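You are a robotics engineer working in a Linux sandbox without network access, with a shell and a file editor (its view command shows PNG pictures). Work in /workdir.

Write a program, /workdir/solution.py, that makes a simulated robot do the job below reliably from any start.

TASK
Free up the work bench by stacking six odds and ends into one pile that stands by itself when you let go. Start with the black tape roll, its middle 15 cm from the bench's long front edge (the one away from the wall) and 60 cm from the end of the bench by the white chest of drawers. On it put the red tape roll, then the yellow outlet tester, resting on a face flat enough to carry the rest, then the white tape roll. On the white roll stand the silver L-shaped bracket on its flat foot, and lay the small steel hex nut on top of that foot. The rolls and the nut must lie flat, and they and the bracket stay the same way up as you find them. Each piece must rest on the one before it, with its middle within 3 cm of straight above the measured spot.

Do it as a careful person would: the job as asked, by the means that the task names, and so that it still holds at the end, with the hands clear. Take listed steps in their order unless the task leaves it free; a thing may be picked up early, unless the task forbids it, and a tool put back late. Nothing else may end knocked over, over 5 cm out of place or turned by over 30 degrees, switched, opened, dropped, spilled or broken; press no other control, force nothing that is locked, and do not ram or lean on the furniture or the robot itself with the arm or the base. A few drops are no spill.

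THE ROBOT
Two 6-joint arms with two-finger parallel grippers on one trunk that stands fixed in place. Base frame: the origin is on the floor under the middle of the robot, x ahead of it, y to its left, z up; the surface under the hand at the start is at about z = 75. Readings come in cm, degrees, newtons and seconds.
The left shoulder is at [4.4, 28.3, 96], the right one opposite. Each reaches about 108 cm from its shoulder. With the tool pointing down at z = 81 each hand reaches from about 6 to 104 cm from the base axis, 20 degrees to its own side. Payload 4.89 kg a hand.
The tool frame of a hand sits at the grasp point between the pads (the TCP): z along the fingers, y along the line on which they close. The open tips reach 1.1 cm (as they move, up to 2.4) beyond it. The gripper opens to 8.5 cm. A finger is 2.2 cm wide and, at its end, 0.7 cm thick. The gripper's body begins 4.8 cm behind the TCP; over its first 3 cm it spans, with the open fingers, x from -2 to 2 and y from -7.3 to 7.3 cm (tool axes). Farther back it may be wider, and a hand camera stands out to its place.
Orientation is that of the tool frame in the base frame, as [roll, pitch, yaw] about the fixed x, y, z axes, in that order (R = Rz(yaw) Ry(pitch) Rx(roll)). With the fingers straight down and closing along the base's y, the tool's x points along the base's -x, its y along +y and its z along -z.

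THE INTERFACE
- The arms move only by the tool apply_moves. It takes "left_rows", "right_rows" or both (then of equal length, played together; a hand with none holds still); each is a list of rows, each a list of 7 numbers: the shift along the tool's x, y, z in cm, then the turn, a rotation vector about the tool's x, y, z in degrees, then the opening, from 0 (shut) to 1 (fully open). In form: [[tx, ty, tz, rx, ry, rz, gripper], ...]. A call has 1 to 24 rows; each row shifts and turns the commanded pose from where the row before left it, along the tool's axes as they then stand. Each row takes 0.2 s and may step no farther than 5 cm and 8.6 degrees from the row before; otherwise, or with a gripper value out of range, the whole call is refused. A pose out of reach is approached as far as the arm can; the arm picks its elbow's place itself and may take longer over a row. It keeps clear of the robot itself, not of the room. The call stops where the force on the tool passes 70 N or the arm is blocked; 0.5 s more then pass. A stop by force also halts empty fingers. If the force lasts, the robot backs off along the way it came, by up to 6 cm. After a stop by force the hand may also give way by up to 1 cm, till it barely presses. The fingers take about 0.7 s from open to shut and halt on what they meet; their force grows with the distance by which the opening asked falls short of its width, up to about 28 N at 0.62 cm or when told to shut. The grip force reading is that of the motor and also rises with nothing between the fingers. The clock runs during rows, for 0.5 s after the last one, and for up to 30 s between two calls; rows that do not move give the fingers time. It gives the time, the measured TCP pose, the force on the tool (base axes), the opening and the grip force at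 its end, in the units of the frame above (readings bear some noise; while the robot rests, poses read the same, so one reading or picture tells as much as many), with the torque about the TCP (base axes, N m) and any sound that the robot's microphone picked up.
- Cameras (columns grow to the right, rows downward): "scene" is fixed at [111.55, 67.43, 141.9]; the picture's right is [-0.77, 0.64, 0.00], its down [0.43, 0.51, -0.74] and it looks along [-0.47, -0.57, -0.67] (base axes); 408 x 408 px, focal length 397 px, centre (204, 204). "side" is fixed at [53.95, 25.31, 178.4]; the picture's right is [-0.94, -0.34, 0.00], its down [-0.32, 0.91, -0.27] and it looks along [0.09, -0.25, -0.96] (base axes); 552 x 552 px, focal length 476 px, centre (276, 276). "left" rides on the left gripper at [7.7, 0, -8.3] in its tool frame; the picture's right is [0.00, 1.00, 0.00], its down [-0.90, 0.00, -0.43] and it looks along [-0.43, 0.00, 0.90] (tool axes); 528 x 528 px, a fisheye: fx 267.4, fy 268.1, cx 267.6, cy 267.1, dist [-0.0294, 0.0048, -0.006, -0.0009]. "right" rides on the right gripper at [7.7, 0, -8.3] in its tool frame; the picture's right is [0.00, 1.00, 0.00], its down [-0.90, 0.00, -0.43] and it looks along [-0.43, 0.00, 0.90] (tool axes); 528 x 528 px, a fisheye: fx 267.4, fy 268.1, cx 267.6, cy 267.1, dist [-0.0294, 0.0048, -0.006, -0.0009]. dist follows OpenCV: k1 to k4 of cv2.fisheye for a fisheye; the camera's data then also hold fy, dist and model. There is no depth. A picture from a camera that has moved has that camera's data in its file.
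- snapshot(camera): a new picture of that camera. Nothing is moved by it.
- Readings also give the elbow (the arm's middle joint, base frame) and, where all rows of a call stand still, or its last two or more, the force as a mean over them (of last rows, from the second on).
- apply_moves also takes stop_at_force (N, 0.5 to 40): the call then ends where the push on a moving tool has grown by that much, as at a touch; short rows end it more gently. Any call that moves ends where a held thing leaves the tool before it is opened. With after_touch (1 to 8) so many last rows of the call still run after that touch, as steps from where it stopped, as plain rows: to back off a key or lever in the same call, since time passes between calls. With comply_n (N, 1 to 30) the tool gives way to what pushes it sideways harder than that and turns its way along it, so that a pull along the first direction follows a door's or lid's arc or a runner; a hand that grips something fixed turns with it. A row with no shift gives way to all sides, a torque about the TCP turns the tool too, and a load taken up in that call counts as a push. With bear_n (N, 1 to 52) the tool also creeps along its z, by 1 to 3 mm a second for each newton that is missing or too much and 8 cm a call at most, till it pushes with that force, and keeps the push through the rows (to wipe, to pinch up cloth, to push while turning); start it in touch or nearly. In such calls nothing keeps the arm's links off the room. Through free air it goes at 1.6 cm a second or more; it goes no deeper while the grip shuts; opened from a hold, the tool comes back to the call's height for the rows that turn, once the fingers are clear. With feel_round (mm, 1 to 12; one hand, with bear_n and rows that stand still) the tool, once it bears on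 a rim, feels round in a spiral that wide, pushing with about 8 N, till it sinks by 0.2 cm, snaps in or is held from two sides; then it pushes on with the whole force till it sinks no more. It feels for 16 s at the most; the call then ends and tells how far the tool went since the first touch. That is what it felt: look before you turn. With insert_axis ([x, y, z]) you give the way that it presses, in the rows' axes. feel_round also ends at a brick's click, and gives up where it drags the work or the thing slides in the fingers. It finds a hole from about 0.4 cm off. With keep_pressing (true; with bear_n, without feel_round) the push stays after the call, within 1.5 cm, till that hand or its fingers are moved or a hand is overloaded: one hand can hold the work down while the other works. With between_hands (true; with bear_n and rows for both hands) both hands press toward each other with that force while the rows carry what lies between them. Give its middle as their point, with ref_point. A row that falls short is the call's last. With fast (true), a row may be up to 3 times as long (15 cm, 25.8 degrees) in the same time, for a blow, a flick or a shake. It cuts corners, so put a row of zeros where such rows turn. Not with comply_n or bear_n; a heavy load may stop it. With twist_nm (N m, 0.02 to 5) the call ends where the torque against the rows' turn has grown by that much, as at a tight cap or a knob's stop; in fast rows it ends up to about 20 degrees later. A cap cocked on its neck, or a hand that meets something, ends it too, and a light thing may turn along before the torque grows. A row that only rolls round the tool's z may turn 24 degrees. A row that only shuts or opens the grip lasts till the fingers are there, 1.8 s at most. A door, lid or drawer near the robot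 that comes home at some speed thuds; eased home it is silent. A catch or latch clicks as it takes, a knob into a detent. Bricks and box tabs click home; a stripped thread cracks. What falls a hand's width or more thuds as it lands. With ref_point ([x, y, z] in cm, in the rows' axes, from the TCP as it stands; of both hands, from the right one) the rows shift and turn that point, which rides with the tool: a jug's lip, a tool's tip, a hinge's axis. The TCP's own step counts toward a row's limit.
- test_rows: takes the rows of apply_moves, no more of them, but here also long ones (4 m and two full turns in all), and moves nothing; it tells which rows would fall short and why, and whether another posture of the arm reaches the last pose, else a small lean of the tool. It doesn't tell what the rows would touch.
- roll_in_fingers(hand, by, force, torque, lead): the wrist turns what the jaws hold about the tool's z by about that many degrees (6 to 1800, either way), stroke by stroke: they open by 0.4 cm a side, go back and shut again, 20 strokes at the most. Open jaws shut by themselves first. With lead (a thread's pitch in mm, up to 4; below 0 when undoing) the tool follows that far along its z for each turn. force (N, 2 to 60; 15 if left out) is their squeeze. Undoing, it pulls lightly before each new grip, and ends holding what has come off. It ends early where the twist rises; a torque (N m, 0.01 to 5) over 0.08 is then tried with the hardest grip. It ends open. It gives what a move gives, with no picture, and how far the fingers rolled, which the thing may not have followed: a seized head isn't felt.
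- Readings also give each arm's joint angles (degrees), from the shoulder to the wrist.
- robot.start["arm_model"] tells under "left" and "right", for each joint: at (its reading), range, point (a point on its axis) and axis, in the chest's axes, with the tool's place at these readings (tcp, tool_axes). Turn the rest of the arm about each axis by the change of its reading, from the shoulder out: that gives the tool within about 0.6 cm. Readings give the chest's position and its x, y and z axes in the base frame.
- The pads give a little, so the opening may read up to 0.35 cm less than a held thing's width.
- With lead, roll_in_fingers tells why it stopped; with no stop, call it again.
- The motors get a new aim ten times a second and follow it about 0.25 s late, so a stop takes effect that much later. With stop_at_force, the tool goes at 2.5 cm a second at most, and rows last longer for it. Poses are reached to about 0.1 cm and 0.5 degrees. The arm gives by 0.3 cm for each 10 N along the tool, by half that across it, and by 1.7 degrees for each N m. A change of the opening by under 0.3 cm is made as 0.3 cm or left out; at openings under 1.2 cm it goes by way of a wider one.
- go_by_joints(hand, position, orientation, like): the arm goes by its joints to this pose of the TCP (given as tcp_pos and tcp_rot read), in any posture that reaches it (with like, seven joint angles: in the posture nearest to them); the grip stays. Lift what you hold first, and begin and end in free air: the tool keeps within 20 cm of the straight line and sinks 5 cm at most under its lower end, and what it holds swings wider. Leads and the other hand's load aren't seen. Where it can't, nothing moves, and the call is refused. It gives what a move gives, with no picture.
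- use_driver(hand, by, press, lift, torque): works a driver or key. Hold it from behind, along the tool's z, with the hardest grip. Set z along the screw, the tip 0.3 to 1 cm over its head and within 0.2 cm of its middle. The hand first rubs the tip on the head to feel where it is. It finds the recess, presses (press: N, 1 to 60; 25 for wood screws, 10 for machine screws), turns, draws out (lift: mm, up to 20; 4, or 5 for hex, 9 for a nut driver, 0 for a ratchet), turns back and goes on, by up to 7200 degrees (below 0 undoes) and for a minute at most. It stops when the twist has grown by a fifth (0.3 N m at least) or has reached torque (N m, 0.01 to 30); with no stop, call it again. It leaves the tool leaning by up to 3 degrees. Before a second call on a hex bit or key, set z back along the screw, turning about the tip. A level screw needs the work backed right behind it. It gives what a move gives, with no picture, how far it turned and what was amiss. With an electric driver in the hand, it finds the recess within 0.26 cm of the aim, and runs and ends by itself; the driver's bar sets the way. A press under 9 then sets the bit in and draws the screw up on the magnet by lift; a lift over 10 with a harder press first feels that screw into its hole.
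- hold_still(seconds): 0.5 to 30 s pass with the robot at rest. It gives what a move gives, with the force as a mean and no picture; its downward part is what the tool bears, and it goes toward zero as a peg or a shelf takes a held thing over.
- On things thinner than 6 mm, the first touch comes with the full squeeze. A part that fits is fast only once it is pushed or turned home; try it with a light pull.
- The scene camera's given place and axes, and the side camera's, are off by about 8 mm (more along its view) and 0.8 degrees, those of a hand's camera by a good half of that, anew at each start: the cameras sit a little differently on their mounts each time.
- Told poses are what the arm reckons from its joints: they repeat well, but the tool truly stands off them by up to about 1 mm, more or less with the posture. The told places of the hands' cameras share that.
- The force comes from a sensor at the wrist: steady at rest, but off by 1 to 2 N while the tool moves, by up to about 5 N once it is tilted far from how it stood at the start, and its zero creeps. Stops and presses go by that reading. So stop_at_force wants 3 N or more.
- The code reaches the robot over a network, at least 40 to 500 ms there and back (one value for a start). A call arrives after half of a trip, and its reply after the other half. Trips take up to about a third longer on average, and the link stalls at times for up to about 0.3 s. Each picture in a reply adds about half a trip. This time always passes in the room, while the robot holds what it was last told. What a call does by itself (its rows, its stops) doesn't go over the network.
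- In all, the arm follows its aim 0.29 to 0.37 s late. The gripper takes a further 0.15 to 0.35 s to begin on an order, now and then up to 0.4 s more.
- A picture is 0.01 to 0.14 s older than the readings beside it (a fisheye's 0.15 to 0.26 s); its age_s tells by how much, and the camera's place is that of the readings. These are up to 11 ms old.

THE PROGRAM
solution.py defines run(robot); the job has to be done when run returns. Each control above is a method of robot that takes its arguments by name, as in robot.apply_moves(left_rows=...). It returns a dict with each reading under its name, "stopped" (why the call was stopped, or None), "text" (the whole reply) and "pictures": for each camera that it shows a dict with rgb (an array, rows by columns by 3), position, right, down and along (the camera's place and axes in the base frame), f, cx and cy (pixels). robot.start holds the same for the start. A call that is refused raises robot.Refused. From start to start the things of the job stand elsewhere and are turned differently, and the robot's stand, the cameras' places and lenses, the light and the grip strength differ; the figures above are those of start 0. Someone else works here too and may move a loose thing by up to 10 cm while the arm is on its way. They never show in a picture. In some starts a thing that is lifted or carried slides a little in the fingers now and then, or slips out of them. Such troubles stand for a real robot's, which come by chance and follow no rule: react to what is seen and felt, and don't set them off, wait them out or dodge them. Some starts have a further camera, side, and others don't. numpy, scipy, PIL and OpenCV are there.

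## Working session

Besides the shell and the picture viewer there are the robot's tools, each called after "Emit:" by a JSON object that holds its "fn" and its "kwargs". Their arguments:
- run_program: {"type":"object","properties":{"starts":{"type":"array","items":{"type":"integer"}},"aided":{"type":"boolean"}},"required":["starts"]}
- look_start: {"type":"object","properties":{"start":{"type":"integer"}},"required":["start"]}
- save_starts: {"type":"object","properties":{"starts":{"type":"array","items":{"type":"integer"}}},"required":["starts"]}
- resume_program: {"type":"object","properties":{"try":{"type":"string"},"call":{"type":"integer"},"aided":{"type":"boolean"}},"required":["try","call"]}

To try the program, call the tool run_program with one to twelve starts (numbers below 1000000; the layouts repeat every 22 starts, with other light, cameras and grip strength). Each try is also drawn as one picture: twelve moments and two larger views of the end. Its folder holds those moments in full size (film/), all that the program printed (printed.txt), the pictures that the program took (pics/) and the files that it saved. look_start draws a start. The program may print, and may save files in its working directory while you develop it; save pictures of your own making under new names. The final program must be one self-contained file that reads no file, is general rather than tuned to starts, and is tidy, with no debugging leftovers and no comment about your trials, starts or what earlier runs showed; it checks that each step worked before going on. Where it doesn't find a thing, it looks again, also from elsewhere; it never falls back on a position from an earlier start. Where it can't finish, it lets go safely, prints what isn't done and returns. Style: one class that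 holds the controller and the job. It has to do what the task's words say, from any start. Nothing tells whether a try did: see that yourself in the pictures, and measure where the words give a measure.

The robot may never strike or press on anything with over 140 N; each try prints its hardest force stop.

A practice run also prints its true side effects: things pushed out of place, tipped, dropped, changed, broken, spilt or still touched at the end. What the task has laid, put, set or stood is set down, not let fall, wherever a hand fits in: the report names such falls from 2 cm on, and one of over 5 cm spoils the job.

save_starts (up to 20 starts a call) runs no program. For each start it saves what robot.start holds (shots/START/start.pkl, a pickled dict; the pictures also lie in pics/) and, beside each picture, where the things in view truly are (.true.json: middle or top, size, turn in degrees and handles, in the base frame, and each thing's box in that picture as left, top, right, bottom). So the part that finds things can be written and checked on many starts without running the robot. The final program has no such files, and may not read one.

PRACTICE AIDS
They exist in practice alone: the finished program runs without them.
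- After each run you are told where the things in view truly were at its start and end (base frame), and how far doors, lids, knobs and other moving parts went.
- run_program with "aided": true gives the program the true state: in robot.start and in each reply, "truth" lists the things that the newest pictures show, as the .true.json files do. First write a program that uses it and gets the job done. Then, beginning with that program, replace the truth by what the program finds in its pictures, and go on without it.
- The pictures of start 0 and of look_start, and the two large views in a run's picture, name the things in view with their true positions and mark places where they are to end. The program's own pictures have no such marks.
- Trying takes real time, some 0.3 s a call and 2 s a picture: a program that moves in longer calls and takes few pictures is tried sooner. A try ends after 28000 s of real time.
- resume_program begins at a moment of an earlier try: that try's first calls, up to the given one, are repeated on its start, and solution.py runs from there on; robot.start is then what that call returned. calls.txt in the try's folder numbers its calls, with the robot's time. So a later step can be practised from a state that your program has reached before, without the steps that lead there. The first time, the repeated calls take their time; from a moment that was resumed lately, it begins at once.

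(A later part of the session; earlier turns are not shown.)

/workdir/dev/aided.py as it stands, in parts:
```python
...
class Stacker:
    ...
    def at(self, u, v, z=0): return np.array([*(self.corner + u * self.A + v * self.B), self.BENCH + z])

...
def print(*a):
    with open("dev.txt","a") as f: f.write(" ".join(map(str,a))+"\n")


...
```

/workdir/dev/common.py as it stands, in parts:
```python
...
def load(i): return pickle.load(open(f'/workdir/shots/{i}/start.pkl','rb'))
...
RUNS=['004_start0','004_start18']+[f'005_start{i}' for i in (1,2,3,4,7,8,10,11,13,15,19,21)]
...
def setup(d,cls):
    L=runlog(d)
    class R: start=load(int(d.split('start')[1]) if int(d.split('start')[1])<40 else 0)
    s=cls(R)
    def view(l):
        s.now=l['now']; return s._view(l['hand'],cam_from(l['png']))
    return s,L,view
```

View /workdir/view/a.png

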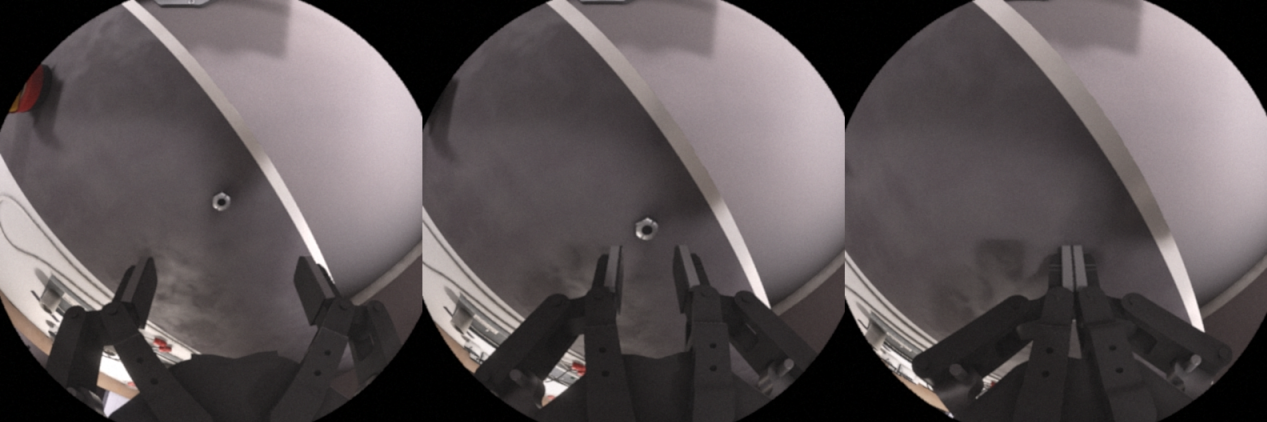

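```bash
mkdir -p /workdir/dev && cd /workdir/dev && cat > sol.py <<'EOF'
"""Stacks six odds and ends into one free-standing pile on the work bench."""
import itertools
from collections import Counter

import cv2
import numpy as np
from scipy import ndimage
from scipy.optimize import least_squares, linear_sum_assignment
from scipy.spatial.transform import Rotation


class Stacker:
    """Finds the bench and the pieces with the hand cameras, and builds the pile piece by piece.

    Units are cm, degrees and newtons. A pose is a 4 x 4 matrix in the base frame; that of a piece has its origin in
    the middle of its underside. A stance is a tool pose written as [x, y, z, yaw, tilt]: the fingers point down but
    for a tilt about the level line on which they close. Places on the bench are given as (u, v): u runs along the
    front edge from the end by the chest of drawers, v from the front edge toward the wall.
    """

    BENCH = 75.0
    SPOT = (60.0, 15.0)
    ORDER = ('black roll', 'red roll', 'tester', 'white roll', 'bracket', 'nut')

    # The height at which a piece carries the next one.
    HEIGHT = {'roll': 1.9, 'tester': 2.7, 'bracket': 0.2, 'nut': 0.8}
    # The room that a piece takes up, as upright cylinders (x, y, radius, top). The bracket's toe points along x.
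    SOLIDS = {
        'roll': [(0, 0, 3.1, 1.9)],
        'tester': [(-1, 0, 2.0, 2.7), (1, 0, 2.0, 2.7), (-3.5, 0, 1.0, 2.0), (3.5, 0, 1.0, 2.0)],
        'bracket': [(-2.9, y, 0.45, 6.0) for y in (-1.6, -0.8, 0, 0.8, 1.6)] + [(-1, 0, 2.4, 0.2), (1, 0, 2.4, 0.2)],
        'nut': [(0, 0, 0.95, 0.8)]}
    # Ways to hold a piece: the point between the pads, the yaws of the hand, the width held, the opening on the way
    # in, the height of the finger tips, the largest tilt and a cost for the less secure way.
    GRIPS = {
        'roll': [dict(point=(0, 0, 1.1), yaws=range(0, 360, 15), width=6.2, opening=7.9, tips=0.25, lean=25, cost=0)],
        'tester': [dict(point=(0, 0, 1.5), yaws=(0, 180), width=3.2, opening=5.4, tips=0.4, lean=30, cost=0)],
        'bracket': [dict(point=(-2.9, 0, 4.6), yaws=(90, 270), width=0.2, opening=2.8, tips=2.8, lean=45, cost=0),
                    dict(point=(-2.9, 0, 4.6), yaws=(0, 180), width=4.0, opening=6.2, tips=2.8, lean=45, cost=1.5)],
        'nut': [dict(point=(0, 0, 0.45), yaws=range(0, 360, 60), width=1.6, opening=3.2, tips=0.1, lean=20, cost=0)]}
    # How far a carried piece stays above what it passes over.
    HEADROOM = {'roll': 1.8, 'tester': 2.2, 'bracket': 2.6, 'nut': 1.5}
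    # The match of outline and picture from which a piece counts as seen.
    MATCH = {'roll': 0.38, 'tester': 0.33, 'bracket': 0.3, 'nut': 0.36}

    FULL_OPENING = 8.52
    LENS = (7.7, 0.0, -8.3)
    SAFE_HEIGHT = BENCH + 12
    PARKED = {'left': (48, 42, 105, 0, 0), 'right': (48, -42, 105, 0, 0)}
    UP = np.array([0, 0, 1.0, 0, 0])

    def __init__(self, robot):
        self.robot = robot
        self.now = robot.start
        self.arms = {hand: self._arm_measures(hand) for hand in self.PARKED}
        self.opening = dict.fromkeys(self.arms, self.FULL_OPENING)
        self.mounts = {camera: np.eye(4) for camera in ('scene', 'side', *self.arms)}
        self.outlines = self._make_outlines()
        self.hand = 'left'
        self.corner = None
        self.clutter = np.zeros((0, 4))
        self.poses = {}
        self.pile = []
        self.held = None
        self.regrips = Counter()
        self.placings = Counter()

    # ------------------------------------------------------------------ geometry

    @staticmethod
    def _wrap(angle):
        return (angle + 180.0) % 360.0 - 180.0

    @staticmethod
    def _flat(x, y, z, yaw=0.0):
        c, s = np.cos(np.radians(yaw)), np.sin(np.radians(yaw))
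        return np.array([[c, -s, 0, x], [s, c, 0, y], [0, 0, 1, z], [0, 0, 0, 1.0]])

    @staticmethod
    def _shift(steps):
        """Poses for rows of [x, y, z, turn about x, y, z]."""
        steps = np.asarray(steps, float)
        out = np.zeros(steps.shape[:-1] + (4, 4))
        out[..., :3, :3] = Rotation.from_rotvec(steps[..., 3:], degrees=True).as_matrix()
        out[..., :3, 3], out[..., 3, 3] = steps[..., :3], 1
        return out

    @staticmethod
    def _apply(pose, points):
        return np.asarray(points, float) @ pose[:3, :3].T + pose[:3, 3]

    @staticmethod
    def _yaw(pose):
        return np.degrees(np.arctan2(pose[1, 0], pose[0, 0]))

    @staticmethod
    def _lean(pose):
        return np.degrees(np.arccos(min(pose[2, 2], 1.0)))

    @staticmethod
    def _apart(a, b):
        return np.hypot(*(a - b)[:2, 3])

    @staticmethod
    def _kind(name):
        return name.split()[-1]

    def _plane(self, frame, xs, ys, z=0.0):
        return self._apply(frame, np.dstack([*np.meshgrid(xs, ys), np.full((len(ys), len(xs)), z)]))

    def _on_bench(self, u, v):
        return self.corner @ self._flat(u, -v, 0)

    def _bench_place(self, pose):
        u, y, _ = self._apply(np.linalg.inv(self.corner), pose[:3, 3])
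        return u, -y

    def _solids(self, without=(), above=-np.inf):
        """The cylinders that the pieces take up, as far as they stand higher than a level."""
        solids = [(*self._apply(pose, (x, y, 0))[:2], radius, pose[2, 3] + top)
                  for name, pose in self.poses.items() if name not in without
                  for x, y, radius, top in self.SOLIDS[self._kind(name)]]
        return np.array([s for s in solids if s[3] > above + 0.3]).reshape(-1, 4)

    @staticmethod
    def _beside(points, solids):
        return np.hypot(points[..., None, 0] - solids[:, 0], points[..., None, 1] - solids[:, 1]) - solids[:, 2]

    def _clearance(self, points, solids):
        return np.maximum(self._beside(points, solids), points[:, None, 2] - solids[:, 3]).min(initial=99)

    def _rise_needed(self, points, solids, headroom):
        above = points[:, None, 2] - solids[:, 3]
        return max(0.0, headroom - above[self._beside(points, solids) < 1.3].min(initial=99))

    # ------------------------------------------------------------------ the arms and hands

    def _arm_measures(self, hand):
        model = self.robot.start['arm_model'][hand]
        point, axis = np.array(model['point']), np.array(model['axis'])
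        links = [point[3] - point[1], point[4] - point[3]]
        return dict(base=np.array(self.robot.start['chest position']) + [point[0, 0], point[0, 1], point[1, 2]],
                    length=sum(np.linalg.norm(np.cross(link, axis[1])) for link in links),
                    offset=(point[5] - point[0]) @ axis[1],
                    wrist=abs((point[6] - point[5]) @ axis[5]),
                    hand=abs((model['tcp'] - point[5]) @ axis[6]))

    def _frame(self, stance):
        c, s = np.cos(np.radians(stance[4])), np.sin(np.radians(stance[4]))
        return self._flat(*stance[:4]) @ np.array([[-c, 0, s, 0], [0, 1, 0, 0], [-s, 0, -c, 0], [0, 0, 0, 1]])

    def _tool(self, hand=None):
        hand = hand or self.hand
        frame = self._flat(*self.now[hand + '_tcp_pos'])
        frame[:3, :3] = Rotation.from_euler('xyz', self.now[hand + '_tcp_rot'], degrees=True).as_matrix()
        return frame

    def _stance(self, frame=None):
        """The stance of a tool pose, or else that in which the working hand stands."""
        frame = self._tool() if frame is None else frame
        yaw, tilt = np.degrees(np.arctan2([-frame[0, 1], -frame[2, 0]], [frame[1, 1], -frame[2, 2]]))
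        return self._unwind(self.hand, [*frame[:3, 3], yaw, tilt])

    def _bearing(self, hand, point):
        x, y = np.asarray(point[:2]) - self.arms[hand]['base'][:2]
        sideways = np.clip(self.arms[hand]['offset'] / (np.hypot(x, y) + 1e-6), -1, 1)
        return np.degrees(np.arctan2(y, x) - np.arcsin(sideways))

    def _unwind(self, hand, stance):
        """The same stance with the wrist within half a turn of straight."""
        stance, bearing = np.array(stance, float), self._bearing(hand, stance)
        stance[3] = bearing + self._wrap(stance[3] - bearing)
        return stance

    def _slack(self, hand, stance):
        """How much reach the arm has to spare in a stance."""
        arm, frame = self.arms[hand], self._frame(stance)
        wrist = frame[:3, 3] - arm['hand'] * frame[:3, 2]
        bearing = np.radians(self._bearing(hand, wrist))
        side = np.array([-np.sin(bearing), np.cos(bearing), 0])
        link = np.cross(frame[:3, 2], side)
        link /= np.linalg.norm(link)
        if link @ frame[:3, 0] > np.cos(np.radians(15)):
            return -np.inf
        return arm['length'] - np.linalg.norm(wrist - arm['wrist'] * link - arm['offset'] * side - arm['base'])

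    def _within_reach(self, stance):
        stance = np.array(stance, float)
        inward = self.arms[self.hand]['base'][:2] - stance[:2]
        for _ in range(3):
            slack = self._slack(self.hand, stance)
            if -np.inf < slack < 0.5:
                stance[:2] += inward / np.hypot(*inward) * (0.55 - slack)
        return stance

    @staticmethod
    def _tip(opening):
        """How far the finger tips reach beyond the TCP; they swing on arcs."""
        return np.sqrt(5.715 ** 2 - (opening / 2 - 0.55) ** 2) - 3.29

    def _hand_points(self, opening):
        """Points along the outer edges of the fingers, the gripper's body and its camera, in the tool frame."""
        tip, y = self._tip(opening), opening / 2
        edge = np.array([(0, y, tip), (1.1, y, tip), (1.1, y + 0.75, tip), (1.1, y + 1.3, tip - 2.5),
                         (1.4, y + 2.6, tip - 4.5), (2, y + 3.05, -4.8), (2, max(6.4, y + 3.05), -7), (2, 2, -4.8),
                         (2, 0, -4.8), (4, 1, -7.8), (4, 3, -12)])
        edges = [edge * (sx, sy, 1) for sx in (-1, 1) for sy in (-1, 1)]
        edges += [[(4, 0, -11), (6, side, -7.3), (9.8, side, -7.3), (11, side, -11)] for side in (-1.8, 1.8)]
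        return np.vstack([edge[:1] for edge in edges] + [self._lines(edge, 0.8)[:, :3] for edge in edges])

    # ------------------------------------------------------------------ motion of the working hand

    def _play(self, rows, **guard):
        """Plays rows with the present opening, and tells whether they ran to their end."""
        rows = [[*map(float, row), self.opening[self.hand] / self.FULL_OPENING] for row in rows]
        for i in range(0, len(rows), 24):
            self.now = self.robot.apply_moves(**{self.hand + '_rows': rows[i:i + 24]}, **guard)
            if self.now['stopped']:
                return False
        return True

    def _set_opening(self, opening):
        self.opening[self.hand] = opening
        self._play(np.zeros((3, 6)))

    def _follow(self, path, step=4.0, rest=2, **guard):
        """Goes through stances by so many cm a row, and comes to rest."""
        path = np.vstack([self._stance(), path])
        legs = np.diff(path, axis=0)
        effort = np.maximum(np.linalg.norm(legs[:, :3], axis=1) / step, np.hypot(legs[:, 3], legs[:, 4]) / 7.5)
        along = np.concatenate([[0], np.cumsum(effort + 1e-9)])
        frames = [self._frame([np.interp(s, along, column) for column in path.T])
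                  for s in np.linspace(0, along[-1], int(along[-1]) + 2)[1:]]
        moves = [np.linalg.inv(a) @ b for a, b in zip([self._tool()] + frames, frames)]
        rows = [[*move[:3, 3], *Rotation.from_matrix(move[:3, :3]).as_rotvec(degrees=True)] for move in moves]
        return self._play(rows + [[0] * 6] * rest, **guard)

    def _route(self, corners, points, solids, headroom):
        """Stances along the corners, raised where the given points of the tool would come near a solid."""
        path = np.vstack([np.linspace(a, b, int(max(np.hypot(*(b - a)[:2]), *abs(b - a)[3:] / 4)) + 2)
                          for a, b in itertools.pairwise(corners)])
        steps_apart = abs(np.subtract.outer(range(len(path)), range(len(path))))
        for _ in range(2):
            for stance in path:
                stance[2] += self._rise_needed(self._apply(self._frame(stance), points), solids, headroom)
            path[:, 2] = (path[:, 2] - 1.2 * steps_apart).max(axis=1)
            path = np.array([self._within_reach(stance) for stance in path])
        return path

    def _travel(self, goal):
        """Takes the empty hand, wide open, over everything on the bench to a stance."""
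        goal = self._within_reach(self._unwind(self.hand, goal))
        ends = np.array([self._stance(), goal])
        if np.hypot(*(goal - ends[0])[:2]) > 3 or abs(goal[3] - ends[0, 3]) > 15:
            ends[:, 2] = np.maximum(ends[:, 2], self.SAFE_HEIGHT)
        self.opening[self.hand] = self.FULL_OPENING
        path = self._route(ends, self._hand_points(self.FULL_OPENING), self._solids(), 2.0)
        if not self._follow(np.vstack([path, goal])):
            self._rise(6)

    def _rise(self, height):
        return self._follow([self._within_reach(self._stance() + height * self.UP)], 1.5)

    def _use(self, hand):
        if hand != self.hand:
            self._travel(self.PARKED[self.hand])
            self.hand = hand

    @staticmethod
    def _nearer_hand(pose):
        return 'left' if pose[1, 3] > 4 else 'right'

    # ------------------------------------------------------------------ pictures

    def _view(self, camera, picture):
        """A picture with its told pose, a mask of what the hand leaves in sight, and its edges."""
        view = dict(picture, camera=camera, told=np.eye(4))
        view['told'][:3] = np.column_stack([picture[key] for key in ('right', 'down', 'along', 'position')])
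        free = np.zeros(picture['rgb'].shape[:2], np.uint8)
        free[2:-2, 2:-2] = 1
        if camera in self.arms:
            rows, cols = np.indices(free.shape)
            free[np.hypot(cols - view['cx'], rows - view['cy']) > 0.99 * view['f']] = 0
            for hull in self._hand_hulls(max(self.now[camera + '_width'], 0)):
                pixels = self._pixels(view, self._apply(self._tool(camera), hull))
                cv2.fillConvexPoly(free, cv2.convexHull(pixels.astype(np.int32)), 0)
            free = cv2.erode(free, np.ones((5, 5), np.uint8))
        view['free'] = free.astype(np.float32)
        view['image'] = np.log(picture['rgb'].astype(np.float32) + 20)
        view['edges'] = self._edge_field(view['image']) * view['free'][..., None]
        return view

    def _hand_hulls(self, opening):
        """The pads, the finger links and the gripper's body as convex clouds of points in the tool frame."""
        tip, y = self._tip(opening), opening / 2
        parts = [[(1.1, y, tip), (1.1, y + 0.75, tip), (1.1, y, tip - 3.8), (1.1, y + 1.3, tip - 2),
                  (1.3, y + 2, tip - 3.8)],
                 [(1.9, y + 0.1, tip - 3.8), (1.9, y + 2.8, tip - 3.8), (1.9, y + 3.6, -4.8), (1.9, 7.3, -7),
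                  (1.9, 0.5, -8.3), (1.9, 7.3, -8.3)],
                 [(2, 0, -4.8), (2, 3.5, -4.8), (3.8, 0, -7.8), (3.8, 5, -8.3), (6, 0, -8.3)]]
        for part, side in itertools.product(parts, (-1, 1)):
            corners = np.vstack([np.array(part) * (sx, side, 1) for sx in (-1, 1)])
            yield np.linspace(corners[:, None], corners[None], 5).reshape(-1, 3)

    @staticmethod
    def _edge_field(image):
        """Edges as vectors at twice their angle, so that polarity drops out, evened out for contrast."""
        smooth = cv2.GaussianBlur(image, (0, 0), 0.8)
        gx, gy = cv2.Scharr(smooth, -1, 1, 0) / 32, cv2.Scharr(smooth, -1, 0, 1) / 32
        xx, yy, xy = (gx * gx).sum(2), (gy * gy).sum(2), (gx * gy).sum(2)
        size = np.sqrt(xx + yy) + 1e-6
        peak = cv2.GaussianBlur(cv2.dilate(size, np.ones((5, 5), np.uint8)), (0, 0), 1.5)
        return np.dstack([xx - yy, 2 * xy]) / (size * (peak + 0.03))[..., None]

    def _eye(self, view):
        return view['told'] @ self.mounts[view['camera']]

    def _pixels(self, view, points):
        eye = self._eye(view)
        x, y, z = np.moveaxis((points - eye[:3, 3]) @ eye[:3, :3], -1, 0)
        if 'dist' in view:
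            radius = np.hypot(x, y) + 1e-9
            angle = np.minimum(np.arctan2(radius, z), 1.4)
            scale = angle * np.polyval([*view['dist'][::-1], 1], angle * angle) / radius
        else:
            scale = 1 / np.maximum(z, 1e-3)
        return np.stack([view['cx'] + view['f'] * x * scale,
                         view['cy'] + view.get('fy', view['f']) * y * scale], -1).astype(np.float32)

    @staticmethod
    def _sample(image, pixels):
        return cv2.remap(image, pixels, None, cv2.INTER_LINEAR)

    def _warp(self, view, points):
        """The picture at a grid of points, whether they are in sight, and how finely a level face is seen there."""
        pixels = self._pixels(view, points)
        ray = self._eye(view)[:3, 3] - points
        seen = self._sample(view['free'], pixels)
        return self._sample(view['image'], pixels), seen, seen * ray[..., 2] ** 2 / np.sum(ray * ray, -1) ** 2

    def _look(self):
        return self._view(self.hand, self.robot.snapshot(camera=self.hand)['pictures'][self.hand])

    def _look_at(self, pose, distance, turn=0):
        """Takes a picture of a place from a distance, with the wrist turned by about so much from straight."""
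        points, solids, options = self._hand_points(self.FULL_OPENING), self._solids(), []
        yaw = self._bearing(self.hand, pose[:3, 3]) + turn
        for more, tilt, slant in itertools.product(range(-180, 180, 15), range(0, 46, 5), (15, 25)):
            stance = self._unwind(self.hand, [*pose[:3, 3], yaw + more, tilt])
            sight = distance * np.array([-np.sin(np.radians(slant)), 0, np.cos(np.radians(slant))])
            stance[:3] -= self._frame(stance)[:3, :3] @ (self.LENS + sight)
            stance[2] = max(stance[2], self.SAFE_HEIGHT)
            stance[2] += self._rise_needed(self._apply(self._frame(stance), points), solids, 2.5)
            short = max(0, 0.8 - self._slack(self.hand, stance))
            options.append((abs(more) / 30 + tilt / 15 + slant / 20 + 5 * short, stance))
        self._travel(min(options, key=lambda option: option[0])[1])
        return self._look()

    def _look_over(self, places, distance, turn=0):
        views = []
        for place in places:
            self._use(self._nearer_hand(self._on_bench(*place)))
            views.append(self._look_at(self._on_bench(*place), distance, turn))
        return views

    # ------------------------------------------------------------------ matching outlines to pictures

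    @staticmethod
    def _ring(x, y, z, radius, count):
        a = np.linspace(0, 2 * np.pi, count, endpoint=False)
        return np.column_stack([x + radius * np.cos(a), y + radius * np.sin(a), z + 0 * a, -np.sin(a), np.cos(a), 0 * a])

    @staticmethod
    def _lines(corners, spacing):
        points = []
        for a, b in itertools.pairwise(np.array(corners, float)):
            length = np.linalg.norm(b - a)
            count = max(1, round(length / spacing))
            points += [[*(a + (b - a) * (i + 0.5) / count), *(b - a) / length] for i in range(count)]
        return np.array(points)

    def _make_outlines(self):
        """The edges that each kind of thing shows from above, as rows of a point and the edge's direction there."""
        def box(x, y, z):
            return self._lines([(x, y, z), (-x, y, z), (-x, -y, z), (x, -y, z), (x, y, z)], 0.3)

        holes = ((2.3, -0.8), (3.72, 0.8), (5.12, -0.8))
        hexagon = [(0.93 * np.cos(a), 0.93 * np.sin(a), 0.7) for a in np.radians(range(0, 361, 60))]
        return {
            'roll': np.vstack([self._ring(0, 0, 1.9, radius, 40) for radius in (1.71, 2.05, 3.11)]),
            'tester': np.vstack([box(1.85, 1.33, 2.7), box(2.55, 1.58, 2.6)]),
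            'bracket': np.vstack([
                self._lines([(-2.8, 2.02, 0.2), (3.02, 2.02, 0.2), (3.02, -2.02, 0.2), (-2.8, -2.02, 0.2)], 0.3),
                self._lines([(-2.9, 2.02, 0.2), (-2.9, 2.02, 6), (-2.9, -2.02, 6), (-2.9, -2.02, 0.2)], 0.4),
                self._lines([(-2.9, 2, 0.2), (-2.9, -2, 0.2)], 0.5),
                *[self._ring(d - 3, y, 0.2, 0.26, 12) for d, y in holes],
                *[self._ring(d, y, -2.9, 0.26, 6)[:, [2, 1, 0, 5, 4, 3]] for d, y in holes]]),
            'nut': np.vstack([self._ring(0, 0, 0.8, 0.42, 20), self._lines(hexagon, 0.23)]),
            'bench': np.vstack([self._lines([(90, 0, 0), (0, 0, 0), (0, -45, 0)], 0.7),
                                self._lines([(90, -1.25, 0), (0, -1.25, 0)], 0.7)])}

    def _weights(self, views, kind, pose):
        """How much each outline point counts in each view: not at all where hidden, more where it is seen large."""
        points, weights = self.outlines[kind][:, :3], []
        for view in views:
            weight = self._warp(view, self._apply(pose, points[None]))[2][0]
            eye = self._apply(np.linalg.inv(pose), self._eye(view)[:3, 3])
            if kind == 'bracket' and eye[0] < -3.2:
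                crossing = points + (eye - points) * (points[:, :1] + 2.9) / (points[:, :1] - eye[0])
                weight[(points[:, 0] > -2.85) & (abs(crossing[:, 1]) < 2.1) & (crossing[:, 2] < 6.1)] = 0
            weights.append(weight)
        return np.array(weights) / max(np.sum(weights), len(points) / 80 ** 2)

    def _scores(self, views, outline, poses, weights):
        turns = poses[:, :3, :3].transpose(0, 2, 1)
        points = outline[:, :3] @ turns + poses[:, None, :3, 3]
        ahead = points + 0.05 * outline[:, 3:] @ turns
        total = np.zeros(len(poses))
        for view, weight in zip(views, weights):
            if weight.sum() > 0.02:
                pixels = self._pixels(view, points)
                tx, ty = np.moveaxis(self._pixels(view, ahead) - pixels, -1, 0)
                field = self._sample(view['edges'], pixels)
                agreement = field[..., 0] * (ty * ty - tx * tx) - field[..., 1] * 2 * tx * ty
                total += agreement / (tx * tx + ty * ty + 1e-6) @ weight
        return total

    def _fit(self, views, kind, pose, spans, axes=None):
        """The best match near a pose. It is sought within the spans (x, y, z and turns about them) of the given axes,
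        or else of the thing's own, and then refined along all whose span is not zero."""
        axes = pose if axes is None else axes
        inside, weights = np.linalg.inv(axes) @ pose, self._weights(views, kind, pose)
        steps = np.where(spans, (0.15, 0.15, 0.15, 4, 4, {'bench': 0.3, 'nut': 7.5}.get(kind, 3)), 0)

        def best_of(choices):
            trials = axes @ self._shift(choices) @ inside
            scores = self._scores(views, self.outlines[kind], trials, weights)
            return scores.max(), choices[scores.argmax()]

        def grid(reaches):
            return np.array(list(itertools.product(*[sorted(range(-n, n + 1), key=abs) for n in reaches]))) * steps

        score, best = best_of(grid([int(span / step + 0.01) if step else 0 for span, step in zip(spans, steps)]))
        around, scale = grid((steps > 0).astype(int)), 0.5
        for _ in range(20):
            last, (score, best) = best, best_of(best + scale * around)
            if np.array_equal(best, last):
                scale /= 2
            if scale < 0.05:
                break
        return score, axes @ self._shift(best) @ inside

    def _fit_flat(self, views, kind, pose, span=0.45):
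        return self._fit(views, kind, pose, (span, span, 0, 0, 0, {'roll': 0, 'nut': 30}.get(kind, 6)))

    def _search(self, views, kind, centre, half, count):
        """Matches for a kind of piece lying in the level patch of these half sizes round a pose, the best first."""
        cell = 0.09 if kind == 'nut' else 0.13
        xs, ys = (np.arange(-h, h, cell) for h in half)
        outline = self.outlines[kind][abs(self.outlines[kind][:, 5]) < 1e-6]
        layers = []
        for z in [self.HEIGHT[kind]] + [6.0] * (kind == 'bracket'):
            points, field, weight = self._plane(centre, xs, ys, z), 0, 4e-5
            for view in views:
                image, _, fineness = self._warp(view, points)
                field, weight = field + self._edge_field(image) * fineness[..., None], weight + fineness
            layers.append((outline[abs(outline[:, 2] - z) < 0.15], (field / weight[..., None]).astype(np.float32)))
        yaws = {'roll': [0], 'tester': range(0, 180, 6), 'bracket': range(0, 360, 5), 'nut': range(0, 60, 15)}[kind]
        best, turn = np.full((len(ys), len(xs)), -1.0), np.zeros((len(ys), len(xs)))
        for yaw in yaws:
            match = sum(self._correlate(part, field, yaw, cell) for part, field in layers)
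            turn[match > best] = yaw
            best = np.maximum(best, match)
        rows, cols = np.nonzero((best == ndimage.maximum_filter(best, int(1.5 / cell))) & (best > 0))
        peaks = sorted(zip(rows, cols), key=lambda peak: -best[peak])[:count]
        fits = [self._fit_flat(views, kind, centre @ self._flat(xs[c], ys[r], 0, turn[r, c])) for r, c in peaks]
        return sorted((fit for fit in fits if fit[0] > self.MATCH[kind]), key=lambda fit: -fit[0])

    def _correlate(self, outline, field, yaw, cell):
        half = int(np.hypot(outline[:, 0], outline[:, 1]).max() / cell) + 2
        cols, rows, _ = np.rint(self._apply(self._flat(0, 0, 0, yaw), outline[:, :3]).T / cell).astype(int) + half
        twice = 2 * (np.arctan2(outline[:, 4], outline[:, 3]) + np.radians(yaw + 90))
        kernel = np.zeros((2, 2 * half + 1, 2 * half + 1), np.float32)
        np.add.at(kernel, (slice(None), rows, cols), [np.cos(twice), np.sin(twice)])
        return sum(cv2.filter2D(field[..., k], -1, kernel[k], borderType=cv2.BORDER_CONSTANT) for k in (0, 1))

    def _colour(self, views, pose, points):
        """The logarithms of red, green and blue at some points of a piece."""
        colours, weights = [], []
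        for view in views:
            image, _, fineness = self._warp(view, self._apply(pose, points[None, :, :3]))
            if np.any(fineness > 0):
                colours.append(np.median(image[fineness > 0], axis=0))
                weights.append(fineness.sum())
        return np.average(colours, axis=0, weights=weights)
EOF
cat > t_col.py <<'EOF'
from common import *
import sol,time
M=pickle.load(open('mounts.pkl','rb'))
F={}
for d in RUNS:
    s,L,view=setup(d,sol.Stacker); s.mounts=M[d]
    ls=[l for l in L if l['tag'] in('survey','calib')]; vs=[view(l) for l in ls]
    sets=[('S',vs,ls[-1]['poses'])]+[('H',[view(l)],l['poses']) for l in L if l['tag'] in('hover black roll','hover red roll','hover white roll','hover tester')]
    for tag,vv,P in sets:
      for n in ('black roll','red roll','white roll','tester'):
        k=n.split()[-1]
        if P[n][2,3]>75.5 or (tag=='H' and (np.hypot(*(s._eye(vv[0])-P[n])[:2,3])>14 or any(m!=n and s._apart(P[m],P[n])<3 for m in P))): continue
        q,p=s._fit_flat(vv,k,P[n])
        if q<.35: continue
        if k=='roll':
            a=s._colour(vv,p,s._ring(0,0,1.9,2.55,24)); b=s._colour(vv,p,s._ring(0,0,1.9,1.88,24)); c=a-b
            F.setdefault((n,tag),[]).append([c[0]-c[1],c[2],c.mean(),b[0]-b[2],a[0]-a[1],q])
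        else:
            pts=np.array([(x,y,2.7) for x in(-2.2,2.2) for y in (-1,-.5,0,.5,1)])
            a=s._colour(vv,p,pts); b=s._colour(vv,p,pts*(.6,1,1))
            F.setdefault((n,tag),[]).append([a[:2].mean()-a[2],a[1]-a[2],b[:2].mean()-b[2],q])
np.set_printoptions(precision=2,suppress=True)
for k,v in sorted(F.items()): v=np.array(v); print(k,len(v),v.min(0),np.median(v,0),v.max(0))
EOF
python3 t_col.py
```

```text
('black roll', 'H') 14 [-0.1  -0.63 -0.77  0.19 -0.01  0.7 ] [-0.09 -0.5  -0.63  0.26  0.02  0.72] [-0.08 -0.45 -0.58  0.32  0.06  0.79]
('black roll', 'S') 14 [-0.06 -0.6  -0.7   0.13 -0.01  0.53] [-0.04 -0.46 -0.54  0.19  0.04  0.59] [-0.01 -0.39 -0.45  0.24  0.07  0.66]
('red roll', 'H') 16 [ 0.62 -0.67 -0.51  0.23  0.74  0.74] [ 0.69 -0.63 -0.48  0.29  0.82  0.78] [ 0.72 -0.56 -0.44  0.35  0.87  0.8 ]
('red roll', 'S') 14 [ 0.54 -0.53 -0.41  0.22  0.66  0.6 ] [ 0.56 -0.5  -0.38  0.31  0.72  0.67] [ 0.58 -0.45 -0.34  0.36  0.77  0.72]
('tester', 'H') 16 [0.77 0.66 0.01 0.66] [0.84 0.72 0.06 0.71] [0.9  0.77 0.09 0.77]
('tester', 'S') 14 [ 0.47  0.42 -0.    0.54] [0.62 0.55 0.04 0.59] [0.85 0.76 0.07 0.64]
('white roll', 'H') 47 [-0.09  0.1   0.03  0.1  -0.01  0.58] [-0.08  0.34  0.23  0.23  0.02  0.7 ] [-0.    0.42  0.3   0.32  0.07  0.77]
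('white roll', 'S') 14 [-0.07  0.09  0.06  0.06 -0.03  0.52] [-0.05  0.22  0.14  0.16  0.01  0.58] [-0.02  0.33  0.23  0.22  0.03  0.64]
```

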